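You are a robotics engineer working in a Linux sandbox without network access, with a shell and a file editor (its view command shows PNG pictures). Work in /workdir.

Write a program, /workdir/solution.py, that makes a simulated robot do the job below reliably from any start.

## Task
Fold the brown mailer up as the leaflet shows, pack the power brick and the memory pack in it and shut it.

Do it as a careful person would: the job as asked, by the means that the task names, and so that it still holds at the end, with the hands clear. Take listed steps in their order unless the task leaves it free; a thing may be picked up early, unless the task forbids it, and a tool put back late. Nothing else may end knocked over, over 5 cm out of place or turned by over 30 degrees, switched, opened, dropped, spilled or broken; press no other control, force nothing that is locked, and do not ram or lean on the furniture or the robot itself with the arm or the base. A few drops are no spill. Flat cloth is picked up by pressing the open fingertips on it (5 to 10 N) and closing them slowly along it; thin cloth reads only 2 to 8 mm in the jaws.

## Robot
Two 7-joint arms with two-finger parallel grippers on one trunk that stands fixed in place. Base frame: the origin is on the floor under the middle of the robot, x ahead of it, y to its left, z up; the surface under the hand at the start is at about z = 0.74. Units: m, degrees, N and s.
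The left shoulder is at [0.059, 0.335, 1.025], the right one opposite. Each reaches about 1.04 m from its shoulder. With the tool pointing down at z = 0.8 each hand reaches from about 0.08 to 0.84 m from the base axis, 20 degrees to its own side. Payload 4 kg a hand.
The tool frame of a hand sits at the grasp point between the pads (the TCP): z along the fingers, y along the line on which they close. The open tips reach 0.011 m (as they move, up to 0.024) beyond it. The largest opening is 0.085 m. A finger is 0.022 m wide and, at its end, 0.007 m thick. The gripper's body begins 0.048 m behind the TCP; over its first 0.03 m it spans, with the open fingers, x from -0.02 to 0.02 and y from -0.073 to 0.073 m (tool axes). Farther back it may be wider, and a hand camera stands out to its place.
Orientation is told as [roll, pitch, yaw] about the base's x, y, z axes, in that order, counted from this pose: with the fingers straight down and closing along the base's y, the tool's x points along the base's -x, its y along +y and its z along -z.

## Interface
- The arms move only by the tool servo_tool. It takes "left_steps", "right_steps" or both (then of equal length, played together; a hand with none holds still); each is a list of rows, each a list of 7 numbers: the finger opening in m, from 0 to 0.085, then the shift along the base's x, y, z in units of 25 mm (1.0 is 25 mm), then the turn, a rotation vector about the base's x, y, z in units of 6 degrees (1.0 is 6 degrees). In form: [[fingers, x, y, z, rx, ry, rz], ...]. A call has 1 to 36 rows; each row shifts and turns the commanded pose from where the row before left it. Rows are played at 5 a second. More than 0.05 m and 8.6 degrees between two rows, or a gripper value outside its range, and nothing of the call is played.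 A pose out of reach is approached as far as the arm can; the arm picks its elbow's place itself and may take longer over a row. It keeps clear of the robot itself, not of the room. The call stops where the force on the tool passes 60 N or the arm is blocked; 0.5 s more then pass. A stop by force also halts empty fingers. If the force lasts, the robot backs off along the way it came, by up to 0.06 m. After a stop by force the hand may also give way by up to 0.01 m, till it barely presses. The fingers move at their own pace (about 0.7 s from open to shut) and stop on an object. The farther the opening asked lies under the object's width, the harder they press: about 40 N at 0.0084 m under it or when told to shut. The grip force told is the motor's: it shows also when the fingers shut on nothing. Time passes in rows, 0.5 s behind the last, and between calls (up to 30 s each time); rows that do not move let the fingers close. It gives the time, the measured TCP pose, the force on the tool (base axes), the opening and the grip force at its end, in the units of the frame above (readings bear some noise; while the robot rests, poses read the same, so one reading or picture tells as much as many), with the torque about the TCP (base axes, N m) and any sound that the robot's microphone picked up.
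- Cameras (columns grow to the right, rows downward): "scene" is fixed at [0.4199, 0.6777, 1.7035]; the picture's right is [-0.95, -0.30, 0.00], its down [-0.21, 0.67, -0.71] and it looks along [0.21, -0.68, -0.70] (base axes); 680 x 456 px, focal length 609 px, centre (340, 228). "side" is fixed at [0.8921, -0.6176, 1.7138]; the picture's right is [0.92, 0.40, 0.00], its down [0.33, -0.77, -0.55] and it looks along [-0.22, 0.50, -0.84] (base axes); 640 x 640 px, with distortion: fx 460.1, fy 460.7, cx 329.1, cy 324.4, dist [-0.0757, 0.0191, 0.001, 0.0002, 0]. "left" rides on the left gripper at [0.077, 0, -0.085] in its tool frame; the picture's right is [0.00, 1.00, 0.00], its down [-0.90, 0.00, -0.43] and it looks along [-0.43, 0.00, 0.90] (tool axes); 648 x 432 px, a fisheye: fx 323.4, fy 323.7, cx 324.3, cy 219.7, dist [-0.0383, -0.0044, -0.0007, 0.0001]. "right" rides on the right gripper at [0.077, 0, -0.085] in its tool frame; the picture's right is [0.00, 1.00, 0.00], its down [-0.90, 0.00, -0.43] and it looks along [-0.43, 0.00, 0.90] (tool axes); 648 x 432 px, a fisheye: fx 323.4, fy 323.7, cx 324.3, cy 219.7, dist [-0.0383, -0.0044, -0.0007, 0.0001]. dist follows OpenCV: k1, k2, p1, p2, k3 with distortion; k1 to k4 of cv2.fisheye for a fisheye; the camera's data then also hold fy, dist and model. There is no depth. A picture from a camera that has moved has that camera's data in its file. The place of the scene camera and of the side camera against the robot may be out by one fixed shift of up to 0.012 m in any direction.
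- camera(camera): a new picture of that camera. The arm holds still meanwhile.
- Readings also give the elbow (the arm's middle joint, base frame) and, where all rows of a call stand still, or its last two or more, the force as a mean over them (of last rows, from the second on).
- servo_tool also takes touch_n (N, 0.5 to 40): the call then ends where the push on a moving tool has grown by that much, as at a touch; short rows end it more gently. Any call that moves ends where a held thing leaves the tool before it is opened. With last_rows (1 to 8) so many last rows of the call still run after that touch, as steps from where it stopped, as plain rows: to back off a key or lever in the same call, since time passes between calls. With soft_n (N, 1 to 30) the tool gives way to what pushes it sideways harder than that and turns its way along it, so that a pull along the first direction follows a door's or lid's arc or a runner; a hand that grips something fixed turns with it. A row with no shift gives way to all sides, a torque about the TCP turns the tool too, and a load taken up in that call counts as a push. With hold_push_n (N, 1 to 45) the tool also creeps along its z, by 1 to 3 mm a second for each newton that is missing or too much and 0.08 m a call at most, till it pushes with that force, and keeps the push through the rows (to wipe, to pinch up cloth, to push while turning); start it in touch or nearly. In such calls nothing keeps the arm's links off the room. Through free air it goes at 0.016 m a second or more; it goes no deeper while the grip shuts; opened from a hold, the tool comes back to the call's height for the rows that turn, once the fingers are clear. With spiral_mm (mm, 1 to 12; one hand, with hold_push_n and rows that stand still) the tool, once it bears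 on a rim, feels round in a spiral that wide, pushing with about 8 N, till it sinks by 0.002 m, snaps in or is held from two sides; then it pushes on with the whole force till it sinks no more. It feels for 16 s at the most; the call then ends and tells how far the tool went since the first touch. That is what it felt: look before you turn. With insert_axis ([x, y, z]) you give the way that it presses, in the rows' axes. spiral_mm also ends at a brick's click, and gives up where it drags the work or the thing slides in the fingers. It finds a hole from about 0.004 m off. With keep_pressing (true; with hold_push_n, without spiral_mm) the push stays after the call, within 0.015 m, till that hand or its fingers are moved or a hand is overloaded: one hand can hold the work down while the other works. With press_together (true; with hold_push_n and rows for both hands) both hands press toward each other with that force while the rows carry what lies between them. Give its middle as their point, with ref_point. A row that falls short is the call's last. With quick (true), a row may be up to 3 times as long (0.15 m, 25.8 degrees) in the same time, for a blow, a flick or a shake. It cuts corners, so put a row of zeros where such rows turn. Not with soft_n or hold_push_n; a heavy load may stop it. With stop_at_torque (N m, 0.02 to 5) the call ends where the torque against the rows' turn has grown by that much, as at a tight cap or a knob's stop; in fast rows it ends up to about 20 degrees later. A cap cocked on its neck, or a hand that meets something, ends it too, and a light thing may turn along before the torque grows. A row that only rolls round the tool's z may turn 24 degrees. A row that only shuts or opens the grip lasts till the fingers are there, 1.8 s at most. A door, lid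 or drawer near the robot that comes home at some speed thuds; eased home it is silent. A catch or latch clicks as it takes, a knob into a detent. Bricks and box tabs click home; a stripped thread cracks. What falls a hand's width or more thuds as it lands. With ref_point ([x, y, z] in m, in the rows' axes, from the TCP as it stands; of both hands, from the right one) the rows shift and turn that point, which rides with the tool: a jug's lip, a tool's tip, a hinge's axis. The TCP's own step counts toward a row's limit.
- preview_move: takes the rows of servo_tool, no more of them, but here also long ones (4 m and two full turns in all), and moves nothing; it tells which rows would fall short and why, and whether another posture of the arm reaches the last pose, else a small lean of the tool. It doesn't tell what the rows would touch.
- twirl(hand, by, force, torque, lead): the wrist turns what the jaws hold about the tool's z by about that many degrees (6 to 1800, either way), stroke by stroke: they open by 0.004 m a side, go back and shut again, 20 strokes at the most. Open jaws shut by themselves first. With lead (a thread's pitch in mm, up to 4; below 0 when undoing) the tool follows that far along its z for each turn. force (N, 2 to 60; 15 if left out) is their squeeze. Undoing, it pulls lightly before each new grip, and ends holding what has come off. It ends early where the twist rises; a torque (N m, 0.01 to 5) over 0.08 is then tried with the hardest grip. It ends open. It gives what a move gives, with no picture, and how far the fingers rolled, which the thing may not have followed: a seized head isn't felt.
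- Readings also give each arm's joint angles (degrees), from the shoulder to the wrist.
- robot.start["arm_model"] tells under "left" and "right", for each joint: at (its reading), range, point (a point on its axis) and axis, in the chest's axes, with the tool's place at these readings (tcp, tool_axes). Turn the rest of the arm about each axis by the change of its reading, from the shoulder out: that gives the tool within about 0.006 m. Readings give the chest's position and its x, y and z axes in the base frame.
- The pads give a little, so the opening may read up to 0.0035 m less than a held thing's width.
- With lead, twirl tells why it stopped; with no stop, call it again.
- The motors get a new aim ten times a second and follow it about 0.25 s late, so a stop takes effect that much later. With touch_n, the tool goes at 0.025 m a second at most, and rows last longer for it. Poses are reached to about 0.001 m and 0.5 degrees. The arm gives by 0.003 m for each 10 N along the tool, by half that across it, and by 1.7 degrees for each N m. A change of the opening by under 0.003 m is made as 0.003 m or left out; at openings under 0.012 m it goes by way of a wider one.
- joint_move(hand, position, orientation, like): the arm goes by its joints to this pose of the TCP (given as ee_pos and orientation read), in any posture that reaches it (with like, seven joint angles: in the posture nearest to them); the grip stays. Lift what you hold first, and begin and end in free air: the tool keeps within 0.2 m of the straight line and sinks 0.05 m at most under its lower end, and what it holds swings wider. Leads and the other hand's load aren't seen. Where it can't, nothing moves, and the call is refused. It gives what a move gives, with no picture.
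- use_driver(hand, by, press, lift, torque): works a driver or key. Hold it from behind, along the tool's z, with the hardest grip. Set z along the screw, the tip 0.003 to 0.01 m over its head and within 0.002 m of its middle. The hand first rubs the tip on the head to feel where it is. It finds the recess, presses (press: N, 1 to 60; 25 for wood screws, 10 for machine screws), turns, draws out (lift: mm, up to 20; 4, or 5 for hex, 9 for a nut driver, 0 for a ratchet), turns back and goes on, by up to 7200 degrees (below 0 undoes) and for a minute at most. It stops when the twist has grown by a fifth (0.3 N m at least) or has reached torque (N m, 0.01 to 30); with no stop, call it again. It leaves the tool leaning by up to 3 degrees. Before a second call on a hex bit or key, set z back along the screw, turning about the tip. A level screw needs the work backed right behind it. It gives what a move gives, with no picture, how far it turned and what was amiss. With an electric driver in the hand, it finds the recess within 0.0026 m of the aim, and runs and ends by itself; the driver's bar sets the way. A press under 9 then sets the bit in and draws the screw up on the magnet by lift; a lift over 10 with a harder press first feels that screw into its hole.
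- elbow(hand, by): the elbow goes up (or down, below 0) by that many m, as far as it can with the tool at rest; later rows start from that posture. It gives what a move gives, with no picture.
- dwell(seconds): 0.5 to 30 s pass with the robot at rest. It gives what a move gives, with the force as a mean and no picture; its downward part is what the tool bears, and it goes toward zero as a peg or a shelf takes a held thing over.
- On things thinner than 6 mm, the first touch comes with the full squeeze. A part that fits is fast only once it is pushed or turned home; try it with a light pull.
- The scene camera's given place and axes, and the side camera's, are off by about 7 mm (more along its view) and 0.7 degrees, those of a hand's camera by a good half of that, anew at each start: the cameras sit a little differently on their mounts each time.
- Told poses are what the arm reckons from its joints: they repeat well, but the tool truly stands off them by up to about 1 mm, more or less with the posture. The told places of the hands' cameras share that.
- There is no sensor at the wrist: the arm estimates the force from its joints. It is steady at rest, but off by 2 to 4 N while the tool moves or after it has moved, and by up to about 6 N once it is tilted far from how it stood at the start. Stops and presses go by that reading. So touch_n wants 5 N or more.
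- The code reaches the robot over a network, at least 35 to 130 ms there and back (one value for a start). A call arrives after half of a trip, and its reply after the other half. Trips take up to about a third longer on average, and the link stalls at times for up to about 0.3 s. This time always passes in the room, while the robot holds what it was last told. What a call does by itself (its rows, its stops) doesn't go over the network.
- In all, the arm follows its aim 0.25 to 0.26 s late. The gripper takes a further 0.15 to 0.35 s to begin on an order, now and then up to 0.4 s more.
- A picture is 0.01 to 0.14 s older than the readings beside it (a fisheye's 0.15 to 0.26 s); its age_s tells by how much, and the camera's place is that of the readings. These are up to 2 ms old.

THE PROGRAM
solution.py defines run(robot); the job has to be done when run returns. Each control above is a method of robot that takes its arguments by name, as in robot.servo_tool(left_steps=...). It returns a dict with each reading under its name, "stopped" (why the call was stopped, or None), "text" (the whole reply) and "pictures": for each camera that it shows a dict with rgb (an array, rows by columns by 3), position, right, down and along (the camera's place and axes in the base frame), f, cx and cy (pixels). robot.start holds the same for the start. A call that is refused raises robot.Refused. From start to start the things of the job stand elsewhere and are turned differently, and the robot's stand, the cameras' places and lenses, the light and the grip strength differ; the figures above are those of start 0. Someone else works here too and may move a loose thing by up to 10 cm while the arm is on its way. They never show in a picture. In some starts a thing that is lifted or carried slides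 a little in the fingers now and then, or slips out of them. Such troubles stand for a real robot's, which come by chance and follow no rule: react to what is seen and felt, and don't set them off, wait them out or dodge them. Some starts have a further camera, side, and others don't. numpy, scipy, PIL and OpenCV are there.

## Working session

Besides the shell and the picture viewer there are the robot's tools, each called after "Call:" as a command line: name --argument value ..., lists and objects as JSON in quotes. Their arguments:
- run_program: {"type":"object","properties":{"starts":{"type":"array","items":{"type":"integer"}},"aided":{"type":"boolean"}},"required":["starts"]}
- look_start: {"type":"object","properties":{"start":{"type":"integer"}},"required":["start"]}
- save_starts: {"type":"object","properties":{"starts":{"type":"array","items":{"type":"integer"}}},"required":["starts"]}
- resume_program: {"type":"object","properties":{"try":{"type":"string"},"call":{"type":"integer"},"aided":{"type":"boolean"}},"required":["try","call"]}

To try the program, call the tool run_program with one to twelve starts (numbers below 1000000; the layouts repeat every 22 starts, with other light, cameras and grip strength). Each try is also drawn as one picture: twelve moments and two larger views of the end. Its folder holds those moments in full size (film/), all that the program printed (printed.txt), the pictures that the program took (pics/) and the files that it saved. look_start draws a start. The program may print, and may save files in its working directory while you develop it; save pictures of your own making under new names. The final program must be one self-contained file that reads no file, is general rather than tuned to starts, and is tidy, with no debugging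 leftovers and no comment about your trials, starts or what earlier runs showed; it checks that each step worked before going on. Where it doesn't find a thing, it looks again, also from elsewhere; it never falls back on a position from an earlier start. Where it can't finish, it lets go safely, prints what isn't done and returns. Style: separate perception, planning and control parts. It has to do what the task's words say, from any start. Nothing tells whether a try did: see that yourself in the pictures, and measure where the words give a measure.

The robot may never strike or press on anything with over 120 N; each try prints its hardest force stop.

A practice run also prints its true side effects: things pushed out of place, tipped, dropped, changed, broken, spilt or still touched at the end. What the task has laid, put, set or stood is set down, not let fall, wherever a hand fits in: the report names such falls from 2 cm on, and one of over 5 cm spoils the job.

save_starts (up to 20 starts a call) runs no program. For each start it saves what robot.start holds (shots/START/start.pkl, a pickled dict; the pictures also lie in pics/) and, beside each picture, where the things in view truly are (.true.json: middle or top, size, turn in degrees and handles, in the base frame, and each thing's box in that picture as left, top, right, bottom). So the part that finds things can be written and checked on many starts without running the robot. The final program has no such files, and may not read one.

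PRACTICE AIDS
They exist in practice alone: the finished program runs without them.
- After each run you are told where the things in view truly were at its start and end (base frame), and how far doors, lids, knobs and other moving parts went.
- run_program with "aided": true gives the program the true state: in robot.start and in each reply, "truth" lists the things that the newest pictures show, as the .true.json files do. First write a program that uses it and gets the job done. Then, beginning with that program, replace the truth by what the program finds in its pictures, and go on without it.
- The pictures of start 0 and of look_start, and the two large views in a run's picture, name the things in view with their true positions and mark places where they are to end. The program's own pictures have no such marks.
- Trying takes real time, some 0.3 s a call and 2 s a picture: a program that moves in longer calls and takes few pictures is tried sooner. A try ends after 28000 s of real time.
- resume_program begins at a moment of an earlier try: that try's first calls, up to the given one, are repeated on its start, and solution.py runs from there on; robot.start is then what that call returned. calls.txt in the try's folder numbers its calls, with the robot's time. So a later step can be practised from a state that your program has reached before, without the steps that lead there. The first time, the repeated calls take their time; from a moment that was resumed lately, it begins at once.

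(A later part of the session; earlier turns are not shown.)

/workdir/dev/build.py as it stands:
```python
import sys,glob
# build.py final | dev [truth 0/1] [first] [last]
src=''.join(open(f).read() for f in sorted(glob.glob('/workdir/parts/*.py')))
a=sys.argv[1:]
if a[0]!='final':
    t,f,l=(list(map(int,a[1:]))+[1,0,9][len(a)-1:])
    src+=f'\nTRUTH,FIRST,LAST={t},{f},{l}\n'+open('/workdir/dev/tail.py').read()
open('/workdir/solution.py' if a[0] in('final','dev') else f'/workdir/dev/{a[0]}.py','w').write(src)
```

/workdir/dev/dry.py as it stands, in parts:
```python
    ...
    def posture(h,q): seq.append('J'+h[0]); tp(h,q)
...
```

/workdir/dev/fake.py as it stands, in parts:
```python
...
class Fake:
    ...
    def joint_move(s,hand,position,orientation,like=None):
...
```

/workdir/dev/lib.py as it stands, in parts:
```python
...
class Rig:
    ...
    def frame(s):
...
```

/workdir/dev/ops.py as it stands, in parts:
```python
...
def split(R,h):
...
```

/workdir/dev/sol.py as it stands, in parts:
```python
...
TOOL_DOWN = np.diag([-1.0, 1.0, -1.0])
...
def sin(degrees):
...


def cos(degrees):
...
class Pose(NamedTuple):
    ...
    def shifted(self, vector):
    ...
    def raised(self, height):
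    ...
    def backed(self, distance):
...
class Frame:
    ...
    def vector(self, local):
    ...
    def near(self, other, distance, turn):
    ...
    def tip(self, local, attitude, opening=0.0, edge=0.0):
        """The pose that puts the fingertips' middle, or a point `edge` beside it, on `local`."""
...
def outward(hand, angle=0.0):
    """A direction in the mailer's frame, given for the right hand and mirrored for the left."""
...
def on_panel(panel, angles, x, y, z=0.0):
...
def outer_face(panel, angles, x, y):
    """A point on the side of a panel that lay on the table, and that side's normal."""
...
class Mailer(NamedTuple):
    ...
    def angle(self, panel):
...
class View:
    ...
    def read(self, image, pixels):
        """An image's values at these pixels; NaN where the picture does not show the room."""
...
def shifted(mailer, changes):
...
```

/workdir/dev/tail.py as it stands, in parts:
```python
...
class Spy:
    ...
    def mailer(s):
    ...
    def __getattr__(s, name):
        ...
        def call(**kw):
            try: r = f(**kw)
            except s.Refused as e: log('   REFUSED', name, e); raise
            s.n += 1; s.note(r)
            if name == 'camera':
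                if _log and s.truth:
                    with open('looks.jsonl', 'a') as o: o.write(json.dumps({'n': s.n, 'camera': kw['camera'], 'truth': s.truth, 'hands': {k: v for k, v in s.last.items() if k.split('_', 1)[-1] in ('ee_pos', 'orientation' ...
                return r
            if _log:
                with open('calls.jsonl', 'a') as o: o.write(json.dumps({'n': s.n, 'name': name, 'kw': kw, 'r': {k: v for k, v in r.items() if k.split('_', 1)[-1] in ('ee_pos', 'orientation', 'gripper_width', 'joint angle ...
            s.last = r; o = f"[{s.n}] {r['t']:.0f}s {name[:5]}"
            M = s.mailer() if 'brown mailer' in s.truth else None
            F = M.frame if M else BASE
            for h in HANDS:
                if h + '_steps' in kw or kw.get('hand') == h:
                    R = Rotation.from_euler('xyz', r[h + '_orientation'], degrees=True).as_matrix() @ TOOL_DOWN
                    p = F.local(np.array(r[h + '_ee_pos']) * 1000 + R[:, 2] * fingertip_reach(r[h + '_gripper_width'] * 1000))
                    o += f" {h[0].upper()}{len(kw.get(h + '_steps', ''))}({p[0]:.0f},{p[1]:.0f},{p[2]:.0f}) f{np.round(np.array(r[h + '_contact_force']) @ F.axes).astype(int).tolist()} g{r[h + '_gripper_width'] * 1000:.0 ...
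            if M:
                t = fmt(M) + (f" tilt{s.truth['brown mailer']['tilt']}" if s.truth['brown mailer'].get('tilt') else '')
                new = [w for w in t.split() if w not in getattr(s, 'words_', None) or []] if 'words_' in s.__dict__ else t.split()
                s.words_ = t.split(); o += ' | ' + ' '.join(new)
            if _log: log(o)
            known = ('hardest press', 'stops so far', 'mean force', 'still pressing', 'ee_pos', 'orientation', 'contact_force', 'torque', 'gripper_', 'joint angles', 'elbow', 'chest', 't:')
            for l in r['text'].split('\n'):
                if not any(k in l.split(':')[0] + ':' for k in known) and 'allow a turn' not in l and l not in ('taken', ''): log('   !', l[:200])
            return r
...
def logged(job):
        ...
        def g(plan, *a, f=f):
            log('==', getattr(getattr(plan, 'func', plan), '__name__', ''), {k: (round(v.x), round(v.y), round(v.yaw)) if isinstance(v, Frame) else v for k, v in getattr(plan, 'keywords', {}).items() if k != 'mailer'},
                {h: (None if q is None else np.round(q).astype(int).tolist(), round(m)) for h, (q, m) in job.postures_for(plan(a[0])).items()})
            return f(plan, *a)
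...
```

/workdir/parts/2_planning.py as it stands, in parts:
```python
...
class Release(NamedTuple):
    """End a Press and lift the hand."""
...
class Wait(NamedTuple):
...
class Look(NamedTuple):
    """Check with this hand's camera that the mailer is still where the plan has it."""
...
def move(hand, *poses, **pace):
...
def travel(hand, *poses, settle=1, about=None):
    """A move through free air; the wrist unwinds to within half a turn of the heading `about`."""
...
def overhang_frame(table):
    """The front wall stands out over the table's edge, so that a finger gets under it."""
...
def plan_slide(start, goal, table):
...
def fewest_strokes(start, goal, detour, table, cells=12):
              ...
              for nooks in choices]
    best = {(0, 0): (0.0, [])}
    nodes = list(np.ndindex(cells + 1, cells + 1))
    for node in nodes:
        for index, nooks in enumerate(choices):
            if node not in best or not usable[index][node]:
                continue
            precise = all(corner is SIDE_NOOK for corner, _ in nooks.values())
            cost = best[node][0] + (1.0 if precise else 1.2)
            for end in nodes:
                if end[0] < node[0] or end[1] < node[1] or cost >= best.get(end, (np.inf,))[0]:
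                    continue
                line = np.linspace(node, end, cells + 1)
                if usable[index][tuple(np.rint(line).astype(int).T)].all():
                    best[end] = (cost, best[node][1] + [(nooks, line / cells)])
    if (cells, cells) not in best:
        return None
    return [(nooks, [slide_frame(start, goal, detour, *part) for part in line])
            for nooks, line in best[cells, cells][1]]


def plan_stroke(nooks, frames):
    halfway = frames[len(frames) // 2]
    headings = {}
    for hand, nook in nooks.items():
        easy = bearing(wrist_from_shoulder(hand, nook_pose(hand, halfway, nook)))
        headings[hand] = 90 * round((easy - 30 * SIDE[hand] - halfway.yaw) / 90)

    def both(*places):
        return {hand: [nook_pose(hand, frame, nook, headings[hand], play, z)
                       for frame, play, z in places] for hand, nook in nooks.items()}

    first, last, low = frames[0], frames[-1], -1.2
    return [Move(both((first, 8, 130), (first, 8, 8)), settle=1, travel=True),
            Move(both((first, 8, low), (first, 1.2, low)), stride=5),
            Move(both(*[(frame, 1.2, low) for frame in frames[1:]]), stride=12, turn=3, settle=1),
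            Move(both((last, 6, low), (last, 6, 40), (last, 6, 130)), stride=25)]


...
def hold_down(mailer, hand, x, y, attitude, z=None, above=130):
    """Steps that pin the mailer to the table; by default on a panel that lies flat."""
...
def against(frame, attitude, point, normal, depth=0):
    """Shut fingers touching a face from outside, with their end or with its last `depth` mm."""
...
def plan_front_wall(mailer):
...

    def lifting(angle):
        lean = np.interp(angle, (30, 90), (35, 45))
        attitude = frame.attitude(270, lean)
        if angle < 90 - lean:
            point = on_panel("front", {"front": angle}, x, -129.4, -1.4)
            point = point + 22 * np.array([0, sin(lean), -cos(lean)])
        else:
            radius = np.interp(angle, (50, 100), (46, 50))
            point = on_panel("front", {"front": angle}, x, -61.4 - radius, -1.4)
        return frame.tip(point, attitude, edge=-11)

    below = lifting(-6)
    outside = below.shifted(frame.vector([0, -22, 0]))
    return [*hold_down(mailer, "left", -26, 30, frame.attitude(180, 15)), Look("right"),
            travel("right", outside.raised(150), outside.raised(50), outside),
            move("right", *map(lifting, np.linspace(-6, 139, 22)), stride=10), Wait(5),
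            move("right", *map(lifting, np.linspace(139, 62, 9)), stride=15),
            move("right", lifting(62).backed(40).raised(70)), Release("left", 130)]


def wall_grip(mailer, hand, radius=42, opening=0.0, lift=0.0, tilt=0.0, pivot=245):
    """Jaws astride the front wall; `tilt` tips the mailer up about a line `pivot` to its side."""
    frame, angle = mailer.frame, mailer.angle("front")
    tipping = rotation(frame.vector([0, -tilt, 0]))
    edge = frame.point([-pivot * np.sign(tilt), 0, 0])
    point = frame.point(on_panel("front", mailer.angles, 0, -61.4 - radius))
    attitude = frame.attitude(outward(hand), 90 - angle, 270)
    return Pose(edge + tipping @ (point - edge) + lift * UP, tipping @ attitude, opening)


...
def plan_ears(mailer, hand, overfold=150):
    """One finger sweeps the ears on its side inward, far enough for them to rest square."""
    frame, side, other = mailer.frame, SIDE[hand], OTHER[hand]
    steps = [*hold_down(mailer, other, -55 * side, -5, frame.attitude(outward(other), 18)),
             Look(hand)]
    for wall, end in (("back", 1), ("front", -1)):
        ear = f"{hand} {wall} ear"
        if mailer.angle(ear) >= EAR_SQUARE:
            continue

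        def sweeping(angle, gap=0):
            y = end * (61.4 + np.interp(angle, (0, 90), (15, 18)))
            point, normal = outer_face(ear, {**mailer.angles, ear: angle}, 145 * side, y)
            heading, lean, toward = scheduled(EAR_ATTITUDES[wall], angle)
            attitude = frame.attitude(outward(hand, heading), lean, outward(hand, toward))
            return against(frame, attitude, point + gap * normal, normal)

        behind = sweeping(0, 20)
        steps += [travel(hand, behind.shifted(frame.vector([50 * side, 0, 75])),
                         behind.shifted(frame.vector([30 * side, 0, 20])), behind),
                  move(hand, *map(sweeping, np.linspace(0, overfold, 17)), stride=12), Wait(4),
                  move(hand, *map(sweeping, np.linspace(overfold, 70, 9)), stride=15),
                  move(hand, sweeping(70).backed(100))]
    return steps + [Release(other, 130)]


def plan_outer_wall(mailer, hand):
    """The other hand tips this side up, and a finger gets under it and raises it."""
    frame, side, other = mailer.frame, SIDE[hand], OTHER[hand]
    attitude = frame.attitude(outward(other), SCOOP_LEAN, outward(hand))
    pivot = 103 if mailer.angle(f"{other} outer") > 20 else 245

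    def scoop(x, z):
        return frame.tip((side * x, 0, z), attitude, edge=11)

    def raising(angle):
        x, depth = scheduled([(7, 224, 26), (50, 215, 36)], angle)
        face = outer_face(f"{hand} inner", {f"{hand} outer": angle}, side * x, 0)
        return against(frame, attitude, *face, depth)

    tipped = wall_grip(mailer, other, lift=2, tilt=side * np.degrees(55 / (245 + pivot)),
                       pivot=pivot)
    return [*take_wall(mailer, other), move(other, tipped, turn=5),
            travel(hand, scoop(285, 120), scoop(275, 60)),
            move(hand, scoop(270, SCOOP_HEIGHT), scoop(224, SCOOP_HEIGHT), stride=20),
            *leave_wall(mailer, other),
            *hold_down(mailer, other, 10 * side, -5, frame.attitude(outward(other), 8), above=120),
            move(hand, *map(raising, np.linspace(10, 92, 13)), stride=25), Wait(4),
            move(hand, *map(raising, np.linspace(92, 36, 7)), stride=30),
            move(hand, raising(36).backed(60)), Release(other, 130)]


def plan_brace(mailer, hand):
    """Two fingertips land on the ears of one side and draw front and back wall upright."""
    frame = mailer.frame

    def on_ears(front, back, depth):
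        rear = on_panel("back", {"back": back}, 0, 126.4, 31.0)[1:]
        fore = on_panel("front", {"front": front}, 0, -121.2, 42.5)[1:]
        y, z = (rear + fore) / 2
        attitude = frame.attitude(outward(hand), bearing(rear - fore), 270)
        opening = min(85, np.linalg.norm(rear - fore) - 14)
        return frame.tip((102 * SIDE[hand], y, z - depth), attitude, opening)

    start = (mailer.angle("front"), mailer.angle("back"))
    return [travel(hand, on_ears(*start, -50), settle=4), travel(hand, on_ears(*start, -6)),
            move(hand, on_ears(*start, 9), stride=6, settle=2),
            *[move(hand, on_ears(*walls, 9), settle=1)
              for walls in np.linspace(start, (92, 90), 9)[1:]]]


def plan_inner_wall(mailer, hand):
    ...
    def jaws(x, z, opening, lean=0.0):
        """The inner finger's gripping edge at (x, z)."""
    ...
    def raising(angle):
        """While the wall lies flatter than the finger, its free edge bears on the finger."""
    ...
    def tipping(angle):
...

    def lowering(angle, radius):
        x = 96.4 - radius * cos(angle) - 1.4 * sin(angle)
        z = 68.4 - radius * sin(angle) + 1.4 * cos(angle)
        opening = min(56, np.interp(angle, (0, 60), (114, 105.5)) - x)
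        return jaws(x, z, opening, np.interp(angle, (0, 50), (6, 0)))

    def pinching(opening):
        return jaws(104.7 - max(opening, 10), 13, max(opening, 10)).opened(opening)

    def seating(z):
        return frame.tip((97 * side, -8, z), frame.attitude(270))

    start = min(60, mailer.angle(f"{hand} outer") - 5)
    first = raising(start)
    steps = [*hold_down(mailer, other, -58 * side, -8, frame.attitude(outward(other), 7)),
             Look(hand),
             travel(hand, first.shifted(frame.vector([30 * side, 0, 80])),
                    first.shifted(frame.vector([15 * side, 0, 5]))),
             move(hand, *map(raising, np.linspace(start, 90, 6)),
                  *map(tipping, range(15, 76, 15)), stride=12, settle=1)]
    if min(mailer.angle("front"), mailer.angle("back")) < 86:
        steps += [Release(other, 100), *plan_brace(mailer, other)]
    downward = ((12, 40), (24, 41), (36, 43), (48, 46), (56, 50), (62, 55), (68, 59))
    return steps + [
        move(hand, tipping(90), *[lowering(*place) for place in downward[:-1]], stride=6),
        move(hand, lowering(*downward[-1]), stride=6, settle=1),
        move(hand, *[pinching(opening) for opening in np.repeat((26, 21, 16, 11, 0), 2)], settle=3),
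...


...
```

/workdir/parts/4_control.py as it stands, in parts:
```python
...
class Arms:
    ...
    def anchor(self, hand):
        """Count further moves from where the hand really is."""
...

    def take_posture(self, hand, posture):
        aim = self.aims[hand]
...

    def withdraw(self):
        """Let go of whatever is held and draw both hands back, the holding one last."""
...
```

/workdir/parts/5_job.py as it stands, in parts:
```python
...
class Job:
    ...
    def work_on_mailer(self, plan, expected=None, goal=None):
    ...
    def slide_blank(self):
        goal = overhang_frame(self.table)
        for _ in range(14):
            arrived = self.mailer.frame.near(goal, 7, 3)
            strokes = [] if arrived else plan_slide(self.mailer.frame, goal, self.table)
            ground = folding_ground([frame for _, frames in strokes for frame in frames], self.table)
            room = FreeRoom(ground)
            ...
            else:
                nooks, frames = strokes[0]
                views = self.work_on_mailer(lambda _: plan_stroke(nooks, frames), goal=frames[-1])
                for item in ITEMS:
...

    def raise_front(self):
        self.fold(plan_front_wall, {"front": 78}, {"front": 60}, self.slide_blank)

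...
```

```bash
cd /workdir && sed -n '/##### raising the front/,/##### raising the back/p' runs/051_start0/log.txt | cut -c1-200 | head -30; sed -n '/plan_inner_wall/,$p' runs/051_start0/log.txt | cut -c1-220 | head -60
```

```text
##### raising the front wall real 123s
== plan_front_wall {} {'left': (None, 100), 'right': ([-30, 36, -85, 98, 57, 71, -65], 82)}
[51] 122s joint R0(229,-16,270) f[-1,-1,1] g0 | 
[52] 126s servo L17(-26,31,18) f[-1,0,0] g0 | (558.6,38.6,-90.7)
[53] 128s servo L6(-26,30,5) f[-1,-4,12] g0 | (559.2,38.6,-90.5)
[54] 129s servo L4(-26,30,5) f[-3,-6,24] g0 | (559.2,38.4,-90.5)
[55] 130s servo L3(-26,30,5) f[-1,-3,24] g0 | 
  look (559.2,38.4,-90.5) 
[57] 137s servo R30(29,-149,-30) f[-1,0,2] g0 | 
[58] 143s servo R24(27,-35,30) f[0,-6,6] g0 | (559.8,38.2,-90.5) front=135
[59] 148s dwell | 
[60] 151s servo R9(27,-94,36) f[-1,0,3] g0 | front=78
[61] 152s servo R3(27,-119,135) f[-2,1,0] g0 | 
[62] 154s servo L4(-26,31,25) f[0,-1,-1] g0 | (559.6,38.4,-90.3)
[63] 155s servo L4(-25,31,135) f[2,-1,-1] g0 | 
[64] 159s servo L16(-231,-22,271) f[2,-1,-2] g0 | 
[65] 166s servo R28(228,-19,270) f[-1,0,0] g0 | 
  look (559.6,38.4,-90.3) front=78
##### raising the back wall real 177s
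== plan_inner_wall {'hand': 'right'} {'left': (None, 100), 'right': (None, 100)}
[205] 503s servo L17(-58,-9,16) f[0,0,-1] g0 | (562.6,38.6,-90.3)
[206] 505s servo L6(-58,-8,3) f[-2,-4,14] g0 | 
[207] 506s servo L4(-58,-8,3) f[-2,-6,24] g0 | 
[208] 508s servo L3(-58,-8,3) f[0,-1,22] g0 | 
  look (562.6,38.6,-90.3) front=72 back=68 LFE=86 LBE=87 LO=45 RFE=85 RBE=85 RO=44
[210] 514s servo R28(255,-9,64) f[0,-1,2] g56 | 
[211] 520s servo R25(89,-8,82) f[1,1,5] g56 | front=71 RFE=110 RBE=111 RO=96 RT=50 RI=16
[212] 521s servo L4(-58,-7,24) f[1,-1,-2] g0 | 
[213] 522s servo L3(-59,-8,104) f[1,0,-3] g0 | (562.6,38.7,-90.3) RI=17
[214] 524s servo L6(-102,10,123) f[0,0,0] g83 | (562.7,38.7,-90.0)
[215] 525s servo L3(-102,9,79) f[2,-1,1] g83 | 
[216] 527s servo L5(-101,13,70) f[0,1,11] g85 | LBE=88
[217] 528s servo L2(-100,12,68) f[1,0,3] g75 | (562.7,39.0,-90.0) RFE=107 RBE=106 RO=94 RT=53 RI=16
   ! stopped in row 2 (left hand): the held thing left the tool; the commanded pose is now the measured one
[218] 530s servo L2(-101,11,67) f[2,0,8] g78 | LBE=87 RFE=105 RT=54 RI=15
[219] 531s servo L2(-101,10,65) f[1,1,6] g71 | LFE=85 LBE=86 RFE=102 RBE=105 RO=92 RT=56
[220] 532s servo L2(-101,10,64) f[1,1,6] g64 | RFE=98 RBE=103 RO=91 RT=57
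[221] 534s servo L2(-102,10,63) f[2,2,5] g58 | RFE=91 RBE=94 RO=90 RT=58
[222] 535s servo L2(-102,10,62) f[1,1,6] g52 | RFE=90 RBE=91
[223] 536s servo L2(-102,10,61) f[1,0,8] g46 | LO=43 RBE=90 RT=59
[224] 538s servo L2(-101,10,61) f[1,1,8] g40 | LBE=88 LO=42
[225] 539s servo L2(-100,10,61) f[0,1,10] g34 | RW=-2 RT=60
[226] 543s servo R15(88,-9,21) f[0,-1,3] g36 | (562.6,38.9,-90.2) front=83 RT=71 RI=81
[227] 544s servo R3(89,-8,15) f[-2,-1,2] g32 | RT=72 RI=86
[228] 547s servo R13(100,-8,13) f[1,-2,0] g9 | RT=69 RI=111
[229] 549s servo R5(100,-8,14) f[-1,0,2] g30 | RFE=89 RO=89 RT=65 RI=104
[230] 551s servo R3(97,-10,99) f[0,0,0] g30 | (564.0,35.7,-90.0) RFE=86 RBE=88 RO=56 RT=40 RI=61 tilt3
[231] 552s servo R4(95,-11,89) f[-1,-1,1] g0 | (564.0,36.0,-89.0) RBE=89 RO=55 RT=42 RI=64 tilt2
[232] 553s servo R2(93,-12,77) f[-1,0,3] g0 | (564.0,35.7,-89.0) RO=54 RT=45 RI=71 tilt1
[233] 555s servo R8(87,-12,70) f[-3,-5,23] g0 | RFE=98 RO=61 RT=42 RI=74
[234] 556s servo R2(94,-12,130) f[0,1,-1] g0 | (564.0,36.0,-89.0) lid=-3 LFE=84 RFE=86 RO=55 RT=40 RI=60 tilt1
[235] 558s servo L3(-102,10,79) f[0,1,-1] g33 | LFE=83 LBE=87 RBE=85 RO=54
[236] 559s servo L4(-102,10,190) f[2,0,-1] g33 | (563.9,36.1,-89.0) front=79
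[237] 564s servo L19(-233,-22,269) f[0,0,0] g0 | (564.2,36.1,-89.4) back=76
[238] 570s servo R31(226,-28,269) f[0,0,1] g0 | (564.0,36.0,-89.0)
  look (564.0,36.0,-89.0) front=79 back=76 LFE=83 LBE=87 LO=42 RFE=86 RBE=85 RO=54 RT=40 RI=60
== plan_inner_wall {'hand': 'right'} {'left': (None, 100), 'right': (None, 100)}
[241] 576s servo L17(-59,-9,17) f[2,0,1] g0 | (564.4,35.9,-89.2)
[242] 578s servo L6(-58,-8,4) f[-2,-5,13] g0 | (564.3,35.7,-89.4)
[243] 579s servo L4(-58,-8,3) f[-2,-6,26] g0 | (564.6,35.7,-89.3)
[244] 580s servo L3(-58,-8,4) f[1,0,24] g0 | 
  look (564.6,35.7,-89.3) front=79 back=76 LFE=83 LBE=87 LO=42 RFE=86 RBE=85 RO=54 RT=40 RI=60
[246] 587s servo R28(236,-9,81) f[-2,0,2] g57 | (564.6,35.8,-89.3)
[247] 592s servo R22(90,-8,80) f[0,0,2] g57 | RFE=85
[248] 593s servo L4(-58,-7,24) f[1,-1,-1] g0 | (564.4,36.0,-89.1)
[249] 594s servo L3(-59,-7,104) f[1,0,0] g0 | (564.3,36.0,-89.0)
[250] 596s servo L6(-102,10,120) f[3,-1,-1] g64 | 
[251] 597s servo L3(-101,8,76) f[2,0,1] g64 | 
[252] 599s servo L5(-101,10,66) f[2,-1,8] g65 | LBE=88
[253] 600s servo L2(-101,10,65) f[1,0,7] g62 | 
[254] 602s servo L2(-101,10,64) f[1,0,6] g58 | 
[255] 602s servo L2(-102,9,63) f[1,1,5] g53 | LBE=87
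[256] 604s servo L2(-101,9,62) f[1,1,5] g49 | LBE=88 LO=41 RBE=86
[257] 605s servo L2(-101,10,61) f[1,0,6] g45 | LO=39 RFE=86
[258] 606s servo L2(-101,9,61) f[0,0,6] g42 | RBE=87 RO=53
[259] 607s servo L2(-101,9,60) f[1,-1,5] g37 | LO=38 RBE=88
[260] 608s servo L2(-101,9,59) f[1,-1,6] g34 | LFE=84
[261] 612s servo R15(98,-8,63) f[2,-5,9] g36 | (566.0,39.0,-89.0) LFE=85 LBE=90 LO=39 RFE=85 RBE=86 RO=48 RT=107 RI=6
   ! stops so far: 1, the hardest at 61 N
```

```bash
cd /workdir && python - <<'EOF'
import re
p='parts/2_planning.py'; s=open(p).read()
old=s[s.index("    def lifting(angle):\n        lean = np.interp(angle, (30, 90)"):s.index("def wall_grip(")]
new='''    def lifting(angle):
        lean = np.interp(angle, (30, 90), (35, 45))
        attitude = frame.attitude(270, lean)
        if angle < 90 - lean:
            point = on_panel("front", {"front": angle}, x, -129.4, -1.4)
            return frame.tip(point + 22 * np.array([0, sin(lean), -cos(lean)]), attitude, edge=-11)
        radius = np.interp(angle, (50, 100, 160), (45, 42, 52))
        return against(frame, attitude, *outer_face("front", {"front": angle}, x, -61.4 - radius))

    below = lifting(-6)
    outside = below.shifted(frame.vector([0, -22, 0]))
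    return [*hold_down(mailer, "left", -26, 42, frame.attitude(180, 15)), Look("right"),
            travel("right", outside.raised(150), outside.raised(50), outside),
            move("right", *map(lifting, np.linspace(-6, 160, 25)), stride=10), Wait(5),
            move("right", *map(lifting, np.linspace(160, 70, 10)), stride=15),
            move("right", lifting(70).backed(40).raised(70)), Release("left", 130)]


'''
s=s.replace(old,new)
s=s.replace('''        rear = on_panel("back", {"back": back}, 0, 126.4, 31.0)[1:]
        fore = on_panel("front", {"front": front}, 0, -121.2, 42.5)[1:]''','''        rear = on_panel("back", {"back": back}, 0, 126.4, 29)[1:]
        fore = on_panel("front", {"front": front}, 0, -126.4, 28)[1:]''')
s=s.replace('''            move(hand, on_ears(*start, 9), stride=6, settle=2),
            *[move(hand, on_ears(*walls, 9), settle=1)
              for walls in np.linspace(start, (92, 90), 9)[1:]]]''','''            move(hand, on_ears(*start, 11), stride=6, settle=2),
            *[move(hand, on_ears(*walls, 11), settle=1)
              for walls in np.linspace(start, (91, 91), 7)[1:]]]''')
s=s.replace('''    def lowering(angle, radius):
        x = 96.4''','''    def shoving(angle, gap=0):
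        """The outer finger's gripping edge on the outer wall, the bent part between the jaws."""
        (x, _, z), normal = outer_face("right outer", {"right outer": angle}, 153, 0)
        lean = max(90 - angle, 22)
        return jaws(x + gap * normal[0] - 85 * cos(lean), z + gap * normal[2] + 85 * sin(lean),
                    85, lean)

    def lowering(angle, radius):
        x = 96.4''')
old=s[s.index('    start = min(60, mailer.angle(f"{hand} outer") - 5)\n    first = raising'):s.index('        move(hand, lowering(*downward[-1]), stride=6, settle=1),')]
new='''    outer = mailer.angle(f"{hand} outer")
    steps = [*hold_down(mailer, other, -58 * side, -8, frame.attitude(outward(other), 7)), Look(hand)]
    if mailer.angle(f"{hand} top") + mailer.angle(f"{hand} inner") < 60:
        start, level = min(60, outer - 5), tipping(90)
        steps += [travel(hand, raising(start).shifted(frame.vector([30 * side, 0, 80])),
                         raising(start).shifted(frame.vector([15 * side, 0, 5]))),
                  move(hand, *map(raising, np.linspace(start, 90, 6)),
                       *map(tipping, range(15, 76, 15)), stride=12, settle=1)]
    else:
        astride, level = shoving(outer, 6), jaws(53, 76, 56, 20)
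        steps += [travel(hand, astride.backed(60).raised(70), astride.backed(60), settle=3),
                  move(hand, astride, *map(shoving, np.linspace(outer, 90, 6)), stride=10, settle=1),
                  move(hand, level, settle=3)]
    if min(mailer.angle("front"), mailer.angle("back")) < 86:
        steps += [Release(other, 100), *plan_brace(mailer, other)]
    downward = ((12, 40), (24, 41), (36, 43), (48, 46), (56, 50), (62, 55), (68, 59))
    return steps + [
        move(hand, level, *[lowering(*place) for place in downward[:-1]], stride=6),
'''
s=s.replace(old,new)
s=s.replace('''            cost = best[node][0] + (1.0 if precise else 1.2)
            for end in nodes:
                if end[0]''','''            for end in nodes:
                cost = best[node][0] + (1.0 if precise else 1.2) + 0.05 * (2 - sum(end) / cells)
                if end[0]''')
open(p,'w').write(s)

p='parts/4_control.py'; s=open(p).read()
old=s[s.index("    def take_posture("):s.index("    def withdraw(")]
new='''    def take_posture(self, hand, posture, halvings=2):
        """Swing the elbow with the hand at rest; a swing that is refused is made in two halves."""
        aim = self.aims[hand]
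        angles = Rotation.from_matrix(aim.attitude @ TOOL_DOWN).as_euler("xyz", degrees=True)
        try:
            self.reading = self.robot.joint_move(
                hand=hand, position=(aim.point / 1000).tolist(), orientation=angles.tolist(),
                like=np.asarray(posture, float).tolist())
            self.anchor(hand)
        except self.robot.Refused:
            if not halvings:
                raise
            for goal in ((self.posture(hand) + posture) / 2, posture):
                self.take_posture(hand, goal, halvings - 1)

'''
s=s.replace(old,new)
open(p,'w').write(s)

p='parts/5_job.py'; s=open(p).read()
s=s.replace('''        goal = overhang_frame(self.table)
        for _ in range(14):
            arrived = self.mailer.frame.near(goal, 7, 3)
            strokes = [] if arrived else plan_slide(self.mailer.frame, goal, self.table)
''','''        goal, strokes = overhang_frame(self.table), []
        for _ in range(14):
            arrived = self.mailer.frame.near(goal, 7, 3)
            if arrived or not strokes or not self.mailer.frame.near(strokes[0][1][0], 12, 4):
                strokes = [] if arrived else plan_slide(self.mailer.frame, goal, self.table)
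''')
s=s.replace('''                nooks, frames = strokes[0]
                views = self.work_on_mailer(lambda _: plan_stroke(nooks, frames), goal=frames[-1])''','''                nooks, frames = strokes.pop(0)
                views = self.work_on_mailer(partial(plan_stroke, nooks=nooks, frames=frames[1:]),
                                            goal=frames[-1])''')
s=s.replace('{"front": 78}, {"front": 60}','{"front": 90}, {"front": 78}')
open(p,'w').write(s)
p='parts/2_planning.py'; s=open(p).read()
s=s.replace("def plan_stroke(nooks, frames):","def plan_stroke(mailer, nooks, frames):")
s=s.replace("first, last, low = frames[0], frames[-1], -1.2","first, last, low = mailer.frame, frames[-1], -1.2")
s=s.replace("for frame in frames[1:]]), stride=12, turn=3","for frame in frames]), stride=12, turn=3")
open(p,'w').write(s)
p='dev/tail.py'; s=open(p).read()
s=s.replace("if k != 'mailer'}","if k not in ('mailer', 'nooks', 'frames')}")
s=s.replace("if not any(k in l.split(':')[0] + ':' for k in known)","if not any(k in l.split(':')[0] + ':' for k in known)")
open(p,'w').write(s)
EOF
cat dev/data.py; python dev/build.py sol 1 0 9; UPTO=5 python dev/dry.py 10
```

```text
"""Loads the pictures of a run with their truth."""
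import sys,glob,json,os; sys.path.insert(0,'/workdir/dev')
import numpy as np, cam
os.system('python /workdir/dev/build.py sol 0')
import sol
from sol import *
class S_: pass
def looks(run):
    d=f'/workdir/runs/{run}'; L=[json.loads(l) for l in open(d+'/looks.jsonl')]
    fs=sorted(glob.glob(d+'/pics/*.png'),key=lambda p:int(p.split('/')[-1].split('_')[0])); fs=[f for f in fs if not f.split('/')[-1].startswith('000')]
    fs=fs[-len(L):] if len(fs)>len(L) else fs
    for l,f in zip(L,fs):
        assert l['camera'] in f.split('/')[-1]
        s=S_(); s.truth=l['truth']; l['mailer']=Spy.mailer(s); l['file']=f
        l['items']={i.name:i.at(Frame(*np.array(l['truth'][i.name]['centre'][:2])*1000,l['truth'][i.name]['yaw'])) for i in ITEMS if i.name in l['truth']}
    return L
def pic(l): return cam.load(l['file'])
10 585s Jl | Jr | parking brick→663,589 | stroke | stroke | stroke | stroke | front_wall | Jr | carry | Jr | back_wall | carry | ears right | Jr | ears left | outer_wall right | Jr | outer_wall left | Jr | inner_wall right | Jr | inner_wall left | Jl
     ('plan_front_wall ', 'hands') 22 knuck-1/link1 row26/27 [-32  42  29] [ 28 -32  42]
     ('plan_ears right', 'left', 'card') 9 link-1 front row15/16
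     ('plan_ears right', 'hands') 30 bbox/cam row0/12 [-62  -5  29] [72 27 49]
     ('plan_ears left', 'right', 'card') 8 link1 right front ear row15/16
     ('plan_ears left', 'hands') 31 cam/bbox row0/12 [-72  27  49] [62 -5 29]
     ('plan_inner_wall right', 'left', 'card') 6 link-1 front row15/16
     ('plan_inner_wall left', 'right', 'card') 6 knuck-1 flap row12/16
     ('after plan_inner_wall left', 'right', 'card') 6 knuck-1 flap row0/18
```

```bash
cd /workdir && python - <<'EOF'
p='parts/2_planning.py'; s=open(p).read()
s=s.replace('hold_down(mailer, "left", -26, 42,','hold_down(mailer, "left", -38, 42,')
s=s.replace('hold_down(mailer, other, -55 * side, -5, frame','hold_down(mailer, other, -55 * side, 0, frame')
s=s.replace('hold_down(mailer, other, 10 * side, -5, frame','hold_down(mailer, other, 10 * side, 0, frame')
s=s.replace('hold_down(mailer, other, -58 * side, -8, frame','hold_down(mailer, other, -58 * side, -3, frame')
open(p,'w').write(s)
EOF
python dev/build.py sol 1 0 9; UPTO=5 python dev/dry.py 0; python dev/build.py dev 1 0 9
```

```text
0 541s Jl | Jr | parking brick→823,357 | stroke | front_wall | Jr | carry | back_wall | carry | ears right | Jr | ears left | outer_wall right | Jr | outer_wall left | Jl | Jr | inner_wall right | inner_wall left | Jl
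     ('plan_front_wall ', 'hands') 29 knuck-1/link1 row26/27 [-44  42  29] [ 28 -32  42]
     ('plan_ears right', 'hands') 31 bbox/cam row0/12 [-62   0  29] [72 27 49]
     ('plan_ears left', 'right', 'card') 8 link-1 right back ear row15/16
     ('plan_ears left', 'hands') 32 cam/bbox row0/12 [-72  27  49] [62  0 29]
     ('plan_inner_wall right', 'left', 'card') 11 link-1 front row15/16
     ('plan_inner_wall left', 'right', 'card') 1 knuck-1 flap row12/16
     ('after plan_inner_wall left', 'right', 'card') 1 knuck-1 flap row0/18
```

Call:
run_program --starts '[0,3,9,1]' --aided true

```text
start 0: the program ran to its end; ended at 505 s after 229 calls; force stops 3, the hardest at 60 N; side effects: none; picture: runs/052_start0/film.png
truly, at the start (base frame, m): brown mailer middle [0.594, -0.115, 0.741], turned -87.0 degrees; power brick middle [0.768, 0.203, 0.752], turned 158.0 degrees; brown mailer inside top [0.598, -0.114, 0.743], turned -87.0 degrees; memory pack middle [0.815, -0.488, 0.749], turned 138.0 degrees; brown mailer right inner wall middle [0.604, -0.326, 0.741], turned to 0.0 degrees (shut 90.0, open 0.0); brown mailer right wall top middle [0.602, -0.289, 0.741], turned to 0.0 degrees (shut 90.0, open 0.0); brown mailer right front ear middle [0.506, -0.246, 0.741], turned to -0.0 degrees (shut 90.0, open 0.0); brown mailer right outer wall middle [0.6, -0.252, 0.741], turned to 0.0 degrees (shut 90.0, open 0.0); brown mailer right back ear middle [0.694, -0.238, 0.741], turned to 0.0 degrees (shut 90.0, open 0.0); brown mailer front wall middle [0.499, -0.119, 0.741], turned to 0.0 degrees (shut 90.0, open 0.0); brown mailer right lid wing middle [0.789, -0.223, 0.741], turned to 0.0 degrees (shut 90.0, open 0.0)
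truly, at the end (base frame, m): brown mailer middle [0.57, 0.035, 0.741], turned -88.0 degrees; power brick middle [0.823, 0.358, 0.752], turned -133.0 degrees; brown mailer inside top [0.574, 0.035, 0.743], turned -88.0 degrees; memory pack middle [0.815, -0.488, 0.749], turned 138.0 degrees; brown mailer right front ear middle [0.504, -0.095, 0.773], turned to -0.5 degrees (shut 90.0, open 0.0); brown mailer left front ear middle [0.495, 0.16, 0.773], turned to -0.6 degrees (shut 90.0, open 0.0); brown mailer left inner wall middle [0.562, 0.247, 0.742], turned to 0.5 degrees (shut 90.0, open 0.0); brown mailer right inner wall middle [0.577, -0.177, 0.742], turned to -0.1 degrees (shut 90.0, open 0.0); brown mailer left wall top middle [0.564, 0.21, 0.742], turned to 0.4 degrees (shut 90.0, open 0.0); brown mailer right wall top middle [0.575, -0.14, 0.742], turned to -0.0 degrees (shut 90.0, open 0.0); brown mailer left outer wall middle [0.565, 0.172, 0.742], turned to 0.1 degrees (shut 90.0, open 0.0); brown mailer right outer wall middle [0.574, -0.102, 0.742], turned to 0.0 degrees (shut 90.0, open 0.0); brown mailer left back ear middle [0.659, 0.166, 0.742], turned to 1.2 degrees (shut 90.0, open 0.0); brown mailer right back ear middle [0.668, -0.089, 0.742], turned to 0.4 degrees (shut 90.0, open 0.0); brown mailer front wall middle [0.5, 0.033, 0.774], turned to 75.8 degrees (shut 90.0, open 0.0); brown mailer left lid wing middle [0.755, 0.159, 0.742], turned to 1.1 degrees (shut 90.0, open 0.0)
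truly, parts that move: brown mailer right inner wall turns from 90 (shut) to 0 (open) degrees: 0 at the start, -0.3 to 0.1 on the way, -0.1 at the end; brown mailer right wall top turns from 90 (shut) to 0 (open) degrees: 0 at the start, -0.1 to 0.1 on the way, -0 at the end; brown mailer right front ear turns from 90 (shut) to 0 (open) degrees: -0 at the start, -0.8 to -0 on the way, -0.5 at the end; brown mailer right outer wall turns from 90 (shut) to 0 (open) degrees: 0 at the start, -0.5 to 0.5 on the way, 0 at the end; brown mailer right back ear turns from 90 (shut) to 0 (open) degrees: 0 at the start, -7.5 to 0.9 on the way, 0.4 at the end; brown mailer front wall turns from 90 (shut) to 0 (open) degrees: 0 at the start, 0 to 133.7 on the way, 75.8 at the end; brown mailer right lid wing turns from 90 (shut) to 0 (open) degrees: 0 at the start, 0 to 0.1 on the way, 0 at the end; brown mailer left inner wall turns from 90 (shut) to 0 (open) degrees: 0 at the start, 0 to 0.9 on the way, 0.5 at the end
Trying again: the left hand does not hold what it should
Trying again: stopped in row 27 (left hand): the force on the tool passed its limit at 60 N (the readings are from after the stop); the commanded pose is now the measured one
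Trying again: stopped in row 27 (left hand): the force on the tool passed its limit at 60 N (the readings are from after the stop); the commanded pose is now the measured one
Trying again: stopped in row 27 (left hand): the force on the tool passed its limit at 60 N (the readings are from after the stop); the commanded pose is now the measured one

start 3: the program ran to its end; ended at 918 s after 387 calls; force stops 0; side effects: none; picture: runs/052_start3/film.png
truly, at the start (base frame, m): brown mailer middle [0.614, -0.22, 0.741], turned -21.0 degrees; power brick middle [0.456, 0.141, 0.752], turned 47.0 degrees; brown mailer inside top [0.615, -0.216, 0.743], turned -21.0 degrees; memory pack middle [0.679, -0.468, 0.749], turned -20.0 degrees; brown mailer front wall middle [0.579, -0.308, 0.741], turned to 0.0 degrees (shut 90.0, open 0.0); brown mailer left front ear middle [0.461, -0.262, 0.741], turned to -0.0 degrees (shut 90.0, open 0.0); brown mailer left inner wall middle [0.416, -0.144, 0.741], turned to 0.0 degrees (shut 90.0, open 0.0); brown mailer right front ear middle [0.699, -0.353, 0.741], turned to -0.0 degrees (shut 90.0, open 0.0); brown mailer left back ear middle [0.529, -0.086, 0.741], turned to 0.0 degrees (shut 90.0, open 0.0); brown mailer left wall top middle [0.45, -0.157, 0.741], turned to 0.0 degrees (shut 90.0, open 0.0); brown mailer left lid wing middle [0.572, 0.0, 0.741], turned to 0.0 degrees (shut 90.0, open 0.0); brown mailer left outer wall middle [0.485, -0.17, 0.741], turned to 0.0 degrees (shut 90.0, open 0.0); brown mailer right outer wall middle [0.742, -0.269, 0.741], turned to 0.0 degrees (shut 90.0, open 0.0); brown mailer right wall top middle [0.777, -0.282, 0.741], turned to 0.0 degrees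 (shut 90.0, open 0.0); brown mailer right inner wall middle [0.811, -0.296, 0.741], turned to 0.0 degrees (shut 90.0, open 0.0); brown mailer back wall middle [0.648, -0.13, 0.741], turned to -0.0 degrees (shut 90.0, open 0.0)
truly, at the end (base frame, m): brown mailer middle [0.553, 0.041, 0.741], turned -90.0 degrees; power brick middle [0.56, 0.057, 0.755], turned -180.0 degrees; brown mailer inside top [0.557, 0.041, 0.743], turned -90.0 degrees; memory pack middle [0.56, -0.012, 0.752], turned 4.0 degrees; brown mailer right wall top middle [0.553, -0.059, 0.809], turned to 91.3 degrees (shut 90.0, open 0.0); brown mailer left wall top middle [0.553, 0.141, 0.809], turned to 92.5 degrees (shut 90.0, open 0.0); brown mailer right front ear middle [0.518, -0.059, 0.775], turned to 89.5 degrees (shut 90.0, open 0.0); brown mailer left front ear middle [0.519, 0.141, 0.775], turned to 89.5 degrees (shut 90.0, open 0.0); brown mailer right outer wall middle [0.553, -0.062, 0.776], turned to 89.6 degrees (shut 90.0, open 0.0); brown mailer right lid wing middle [0.553, -0.05, 0.782], turned to 91.7 degrees (shut 90.0, open 0.0); brown mailer left outer wall middle [0.553, 0.145, 0.776], turned to 89.6 degrees (shut 90.0, open 0.0); brown mailer left lid wing middle [0.554, 0.132, 0.782], turned to 93.4 degrees (shut 90.0, open 0.0); brown mailer right inner wall middle [0.553, -0.055, 0.776], turned to 88.1 degrees (shut 90.0, open 0.0); brown mailer left inner wall middle [0.553, 0.138, 0.776], turned to 86.9 degrees (shut 90.0, open 0.0); brown mailer right back ear middle [0.586, -0.059, 0.774], turned to 89.6 degrees (shut 90.0, open 0.0); brown mailer left back ear middle [0.587, 0.141, 0.774], turned to 89.6 degrees (shut 90.0, open 0.0)
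truly, parts that move: brown mailer front wall turns from 90 (shut) to 0 (open) degrees: 0 at the start, 0 to 144.2 on the way, 89.3 at the end; brown mailer left front ear turns from 90 (shut) to 0 (open) degrees: -0 at the start, -21 to 146.3 on the way, 89.5 at the end; brown mailer left inner wall turns from 90 (shut) to 0 (open) degrees: 0 at the start, 0 to 110.1 on the way, 86.9 at the end; brown mailer right front ear turns from 90 (shut) to 0 (open) degrees: -0 at the start, -21 to 148.3 on the way, 89.5 at the end; brown mailer left back ear turns from 90 (shut) to 0 (open) degrees: 0 at the start, -3.6 to 152.7 on the way, 89.6 at the end; brown mailer left wall top turns from 90 (shut) to 0 (open) degrees: 0 at the start, 0 to 98.6 on the way, 92.5 at the end; brown mailer left lid wing turns from 90 (shut) to 0 (open) degrees: 0 at the start, -0.6 to 159.8 on the way, 93.4 at the end; brown mailer left outer wall turns from 90 (shut) to 0 (open) degrees: 0 at the start, -0.1 to 90.4 on the way, 89.6 at the end

start 9: the program ran to its end; ended at 1026 s after 440 calls; force stops 0; side effects: none; picture: runs/052_start9/film.png
truly, at the start (base frame, m): brown mailer middle [0.446, -0.004, 0.741], turned -76.0 degrees; power brick middle [0.637, 0.251, 0.752], turned -157.0 degrees; brown mailer inside top [0.45, -0.003, 0.743], turned -76.0 degrees; memory pack middle [0.629, -0.267, 0.749], turned 5.0 degrees; brown mailer right inner wall middle [0.498, -0.209, 0.741], turned to 0.0 degrees (shut 90.0, open 0.0); brown mailer right wall top middle [0.489, -0.174, 0.741], turned to 0.0 degrees (shut 90.0, open 0.0); brown mailer right outer wall middle [0.48, -0.137, 0.741], turned to 0.0 degrees (shut 90.0, open 0.0); brown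 mailer right back ear middle [0.569, -0.105, 0.741], turned to 0.0 degrees (shut 90.0, open 0.0); brown mailer right front ear middle [0.386, -0.151, 0.741], turned to -0.0 degrees (shut 90.0, open 0.0); brown mailer right lid wing middle [0.659, -0.072, 0.741], turned to 0.0 degrees (shut 90.0, open 0.0); brown mailer back wall middle [0.539, 0.019, 0.741], turned to -0.0 degrees (shut 90.0, open 0.0); brown mailer left wall top middle [0.404, 0.166, 0.741], turned to 0.0 degrees (shut 90.0, open 0.0); brown mailer left outer wall middle [0.413, 0.129, 0.741], turned to 0.0 degrees (shut 90.0, open 0.0); brown mailer left inner wall middle [0.395, 0.201, 0.741], turned to 0.0 degrees (shut 90.0, open 0.0); brown mailer front wall middle [0.354, -0.027, 0.741], turned to 0.0 degrees (shut 90.0, open 0.0); brown mailer left back ear middle [0.507, 0.143, 0.741], turned to 0.0 degrees (shut 90.0, open 0.0)
truly, at the end (base frame, m): brown mailer middle [0.576, 0.033, 0.741], turned -97.0 degrees; power brick middle [0.581, 0.048, 0.755], turned -6.0 degrees; brown mailer inside top [0.58, 0.032, 0.743], turned -97.0 degrees; memory pack middle [0.576, -0.021, 0.752], turned 176.0 degrees; brown mailer right wall top middle [0.563, -0.067, 0.809], turned to 92.2 degrees (shut 90.0, open 0.0); brown mailer left wall top middle [0.589, 0.132, 0.809], turned to 92.4 degrees (shut 90.0, open 0.0); brown mailer left front ear middle [0.555, 0.136, 0.775], turned to 89.5 degrees (shut 90.0, open 0.0); brown mailer right outer wall middle [0.563, -0.07, 0.776], turned to 89.6 degrees (shut 90.0, open 0.0); brown mailer right lid wing middle [0.565, -0.058, 0.782], turned to 91.2 degrees (shut 90.0, open 0.0); brown mailer right front ear middle [0.529, -0.062, 0.775], turned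 to 89.5 degrees (shut 90.0, open 0.0); brown mailer right inner wall middle [0.564, -0.063, 0.776], turned to 87.2 degrees (shut 90.0, open 0.0); brown mailer left lid wing middle [0.588, 0.122, 0.782], turned to 93.1 degrees (shut 90.0, open 0.0); brown mailer left outer wall middle [0.589, 0.135, 0.776], turned to 89.6 degrees (shut 90.0, open 0.0); brown mailer left inner wall middle [0.588, 0.128, 0.776], turned to 87.0 degrees (shut 90.0, open 0.0); brown mailer right back ear middle [0.596, -0.071, 0.774], turned to 89.6 degrees (shut 90.0, open 0.0); brown mailer left back ear middle [0.622, 0.128, 0.774], turned to 89.6 degrees (shut 90.0, open 0.0)
truly, parts that move: brown mailer right inner wall turns from 90 (shut) to 0 (open) degrees: 0 at the start, 0 to 109 on the way, 87.2 at the end; brown mailer right wall top turns from 90 (shut) to 0 (open) degrees: 0 at the start, 0 to 98.3 on the way, 92.2 at the end; brown mailer right outer wall turns from 90 (shut) to 0 (open) degrees: 0 at the start, 0 to 93 on the way, 89.6 at the end; brown mailer right back ear turns from 90 (shut) to 0 (open) degrees: 0 at the start, -1.1 to 148 on the way, 89.6 at the end; brown mailer right front ear turns from 90 (shut) to 0 (open) degrees: -0 at the start, -24.2 to 147.6 on the way, 89.5 at the end; brown mailer right lid wing turns from 90 (shut) to 0 (open) degrees: 0 at the start, 0 to 157 on the way, 91.2 at the end; brown mailer back wall turns from 90 (shut) to 0 (open) degrees: -0 at the start, -0 to 137 on the way, 91.1 at the end; brown mailer left wall top turns from 90 (shut) to 0 (open) degrees: 0 at the start, 0 to 99.1 on the way, 92.4 at the end
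Trying again: the left hand does not hold what it should
Trying again: the left hand does not hold what it should
Trying again: the left hand does not hold what it should
Trying again: the left hand does not hold what it should

start 1: the program ran to its end; ended at 942 s after 404 calls; force stops 1, the hardest at 60 N; side effects: none; picture: runs/052_start1/film.png
truly, at the start (base frame, m): brown mailer middle [0.55, -0.066, 0.741], turned -75.0 degrees; power brick middle [0.713, 0.189, 0.752], turned -178.0 degrees; brown mailer inside top [0.554, -0.065, 0.743], turned -75.0 degrees; memory pack middle [0.787, -0.255, 0.749], turned 170.0 degrees; brown mailer left inner wall middle [0.494, 0.138, 0.741], turned to 0.0 degrees (shut 90.0, open 0.0); brown mailer left wall top middle [0.504, 0.103, 0.741], turned to 0.0 degrees (shut 90.0, open 0.0); brown mailer left outer wall middle [0.514, 0.067, 0.741], turned to 0.0 degrees (shut 90.0, open 0.0); brown mailer left back ear middle [0.607, 0.082, 0.741], turned to 0.0 degrees (shut 90.0, open 0.0); brown mailer left front ear middle [0.426, 0.032, 0.741], turned to -0.0 degrees (shut 90.0, open 0.0); brown mailer left lid wing middle [0.703, 0.097, 0.741], turned to 0.0 degrees (shut 90.0, open 0.0); brown mailer back wall middle [0.642, -0.041, 0.741], turned to -0.0 degrees (shut 90.0, open 0.0); brown mailer front wall middle [0.458, -0.091, 0.741], turned to 0.0 degrees (shut 90.0, open 0.0); brown mailer lid middle [0.733, -0.016, 0.741], turned to -0.0 degrees (shut 90.0, open 0.0); brown mailer tuck flap middle [0.82, 0.007, 0.741], turned to -0.0 degrees (shut 90.0, open 0.0)
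truly, at the end (base frame, m): brown mailer middle [0.553, 0.044, 0.741], turned -90.0 degrees; power brick middle [0.559, 0.059, 0.755], turned 0.0 degrees; brown mailer inside top [0.557, 0.044, 0.743], turned -90.0 degrees; brown mailer left wall top middle [0.554, 0.144, 0.809], turned to 92.3 degrees (shut 90.0, open 0.0); brown mailer right wall top middle [0.553, -0.056, 0.809], turned to 92.0 degrees (shut 90.0, open 0.0); brown mailer left front ear middle [0.52, 0.144, 0.775], turned to 89.5 degrees (shut 90.0, open 0.0); brown mailer right front ear middle [0.518, -0.056, 0.775], turned to 89.5 degrees (shut 90.0, open 0.0); brown mailer left outer wall middle [0.554, 0.148, 0.776], turned to 89.6 degrees (shut 90.0, open 0.0); brown mailer right outer wall middle [0.553, -0.059, 0.776], turned to 89.6 degrees (shut 90.0, open 0.0); brown mailer left lid wing middle [0.555, 0.135, 0.782], turned to 92.3 degrees (shut 90.0, open 0.0); brown mailer right lid wing middle [0.553, -0.047, 0.782], turned to 92.2 degrees (shut 90.0, open 0.0); brown mailer left inner wall middle [0.554, 0.141, 0.776], turned to 87.1 degrees (shut 90.0, open 0.0); brown mailer right inner wall middle [0.553, -0.052, 0.776], turned to 87.4 degrees (shut 90.0, open 0.0); brown mailer left back ear middle [0.587, 0.144, 0.774], turned to 89.6 degrees (shut 90.0, open 0.0); brown mailer lid middle [0.554, 0.044, 0.807], turned to 91.0 degrees (shut 90.0, open 0.0); brown mailer front wall middle [0.491, 0.045, 0.775], turned to 89.2 degrees (shut 90.0, open 0.0)
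truly, parts that move: brown mailer left inner wall turns from 90 (shut) to 0 (open) degrees: 0 at the start, -0.1 to 109.6 on the way, 87.1 at the end; brown mailer left wall top turns from 90 (shut) to 0 (open) degrees: 0 at the start, 0 to 99 on the way, 92.3 at the end; brown mailer left outer wall turns from 90 (shut) to 0 (open) degrees: 0 at the start, -0.1 to 90.4 on the way, 89.6 at the end; brown mailer left back ear turns from 90 (shut) to 0 (open) degrees: 0 at the start, -3.8 to 153.5 on the way, 89.6 at the end; brown mailer left front ear turns from 90 (shut) to 0 (open) degrees: -0 at the start, -24.1 to 147.5 on the way, 89.5 at the end; brown mailer left lid wing turns from 90 (shut) to 0 (open) degrees: 0 at the start, -1.5 to 158.8 on the way, 92.3 at the end; brown mailer back wall turns from 90 (shut) to 0 (open) degrees: -0 at the start, -2.5 to 137.2 on the way, 91.1 at the end; brown mailer front wall turns from 90 (shut) to 0 (open) degrees: 0 at the start, 0 to 145.3 on the way, 89.2 at the end
Trying again: stopped in row 27 (left hand): the force on the tool passed its limit at 60 N (the readings are from after the stop); the commanded pose is now the measured one
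```

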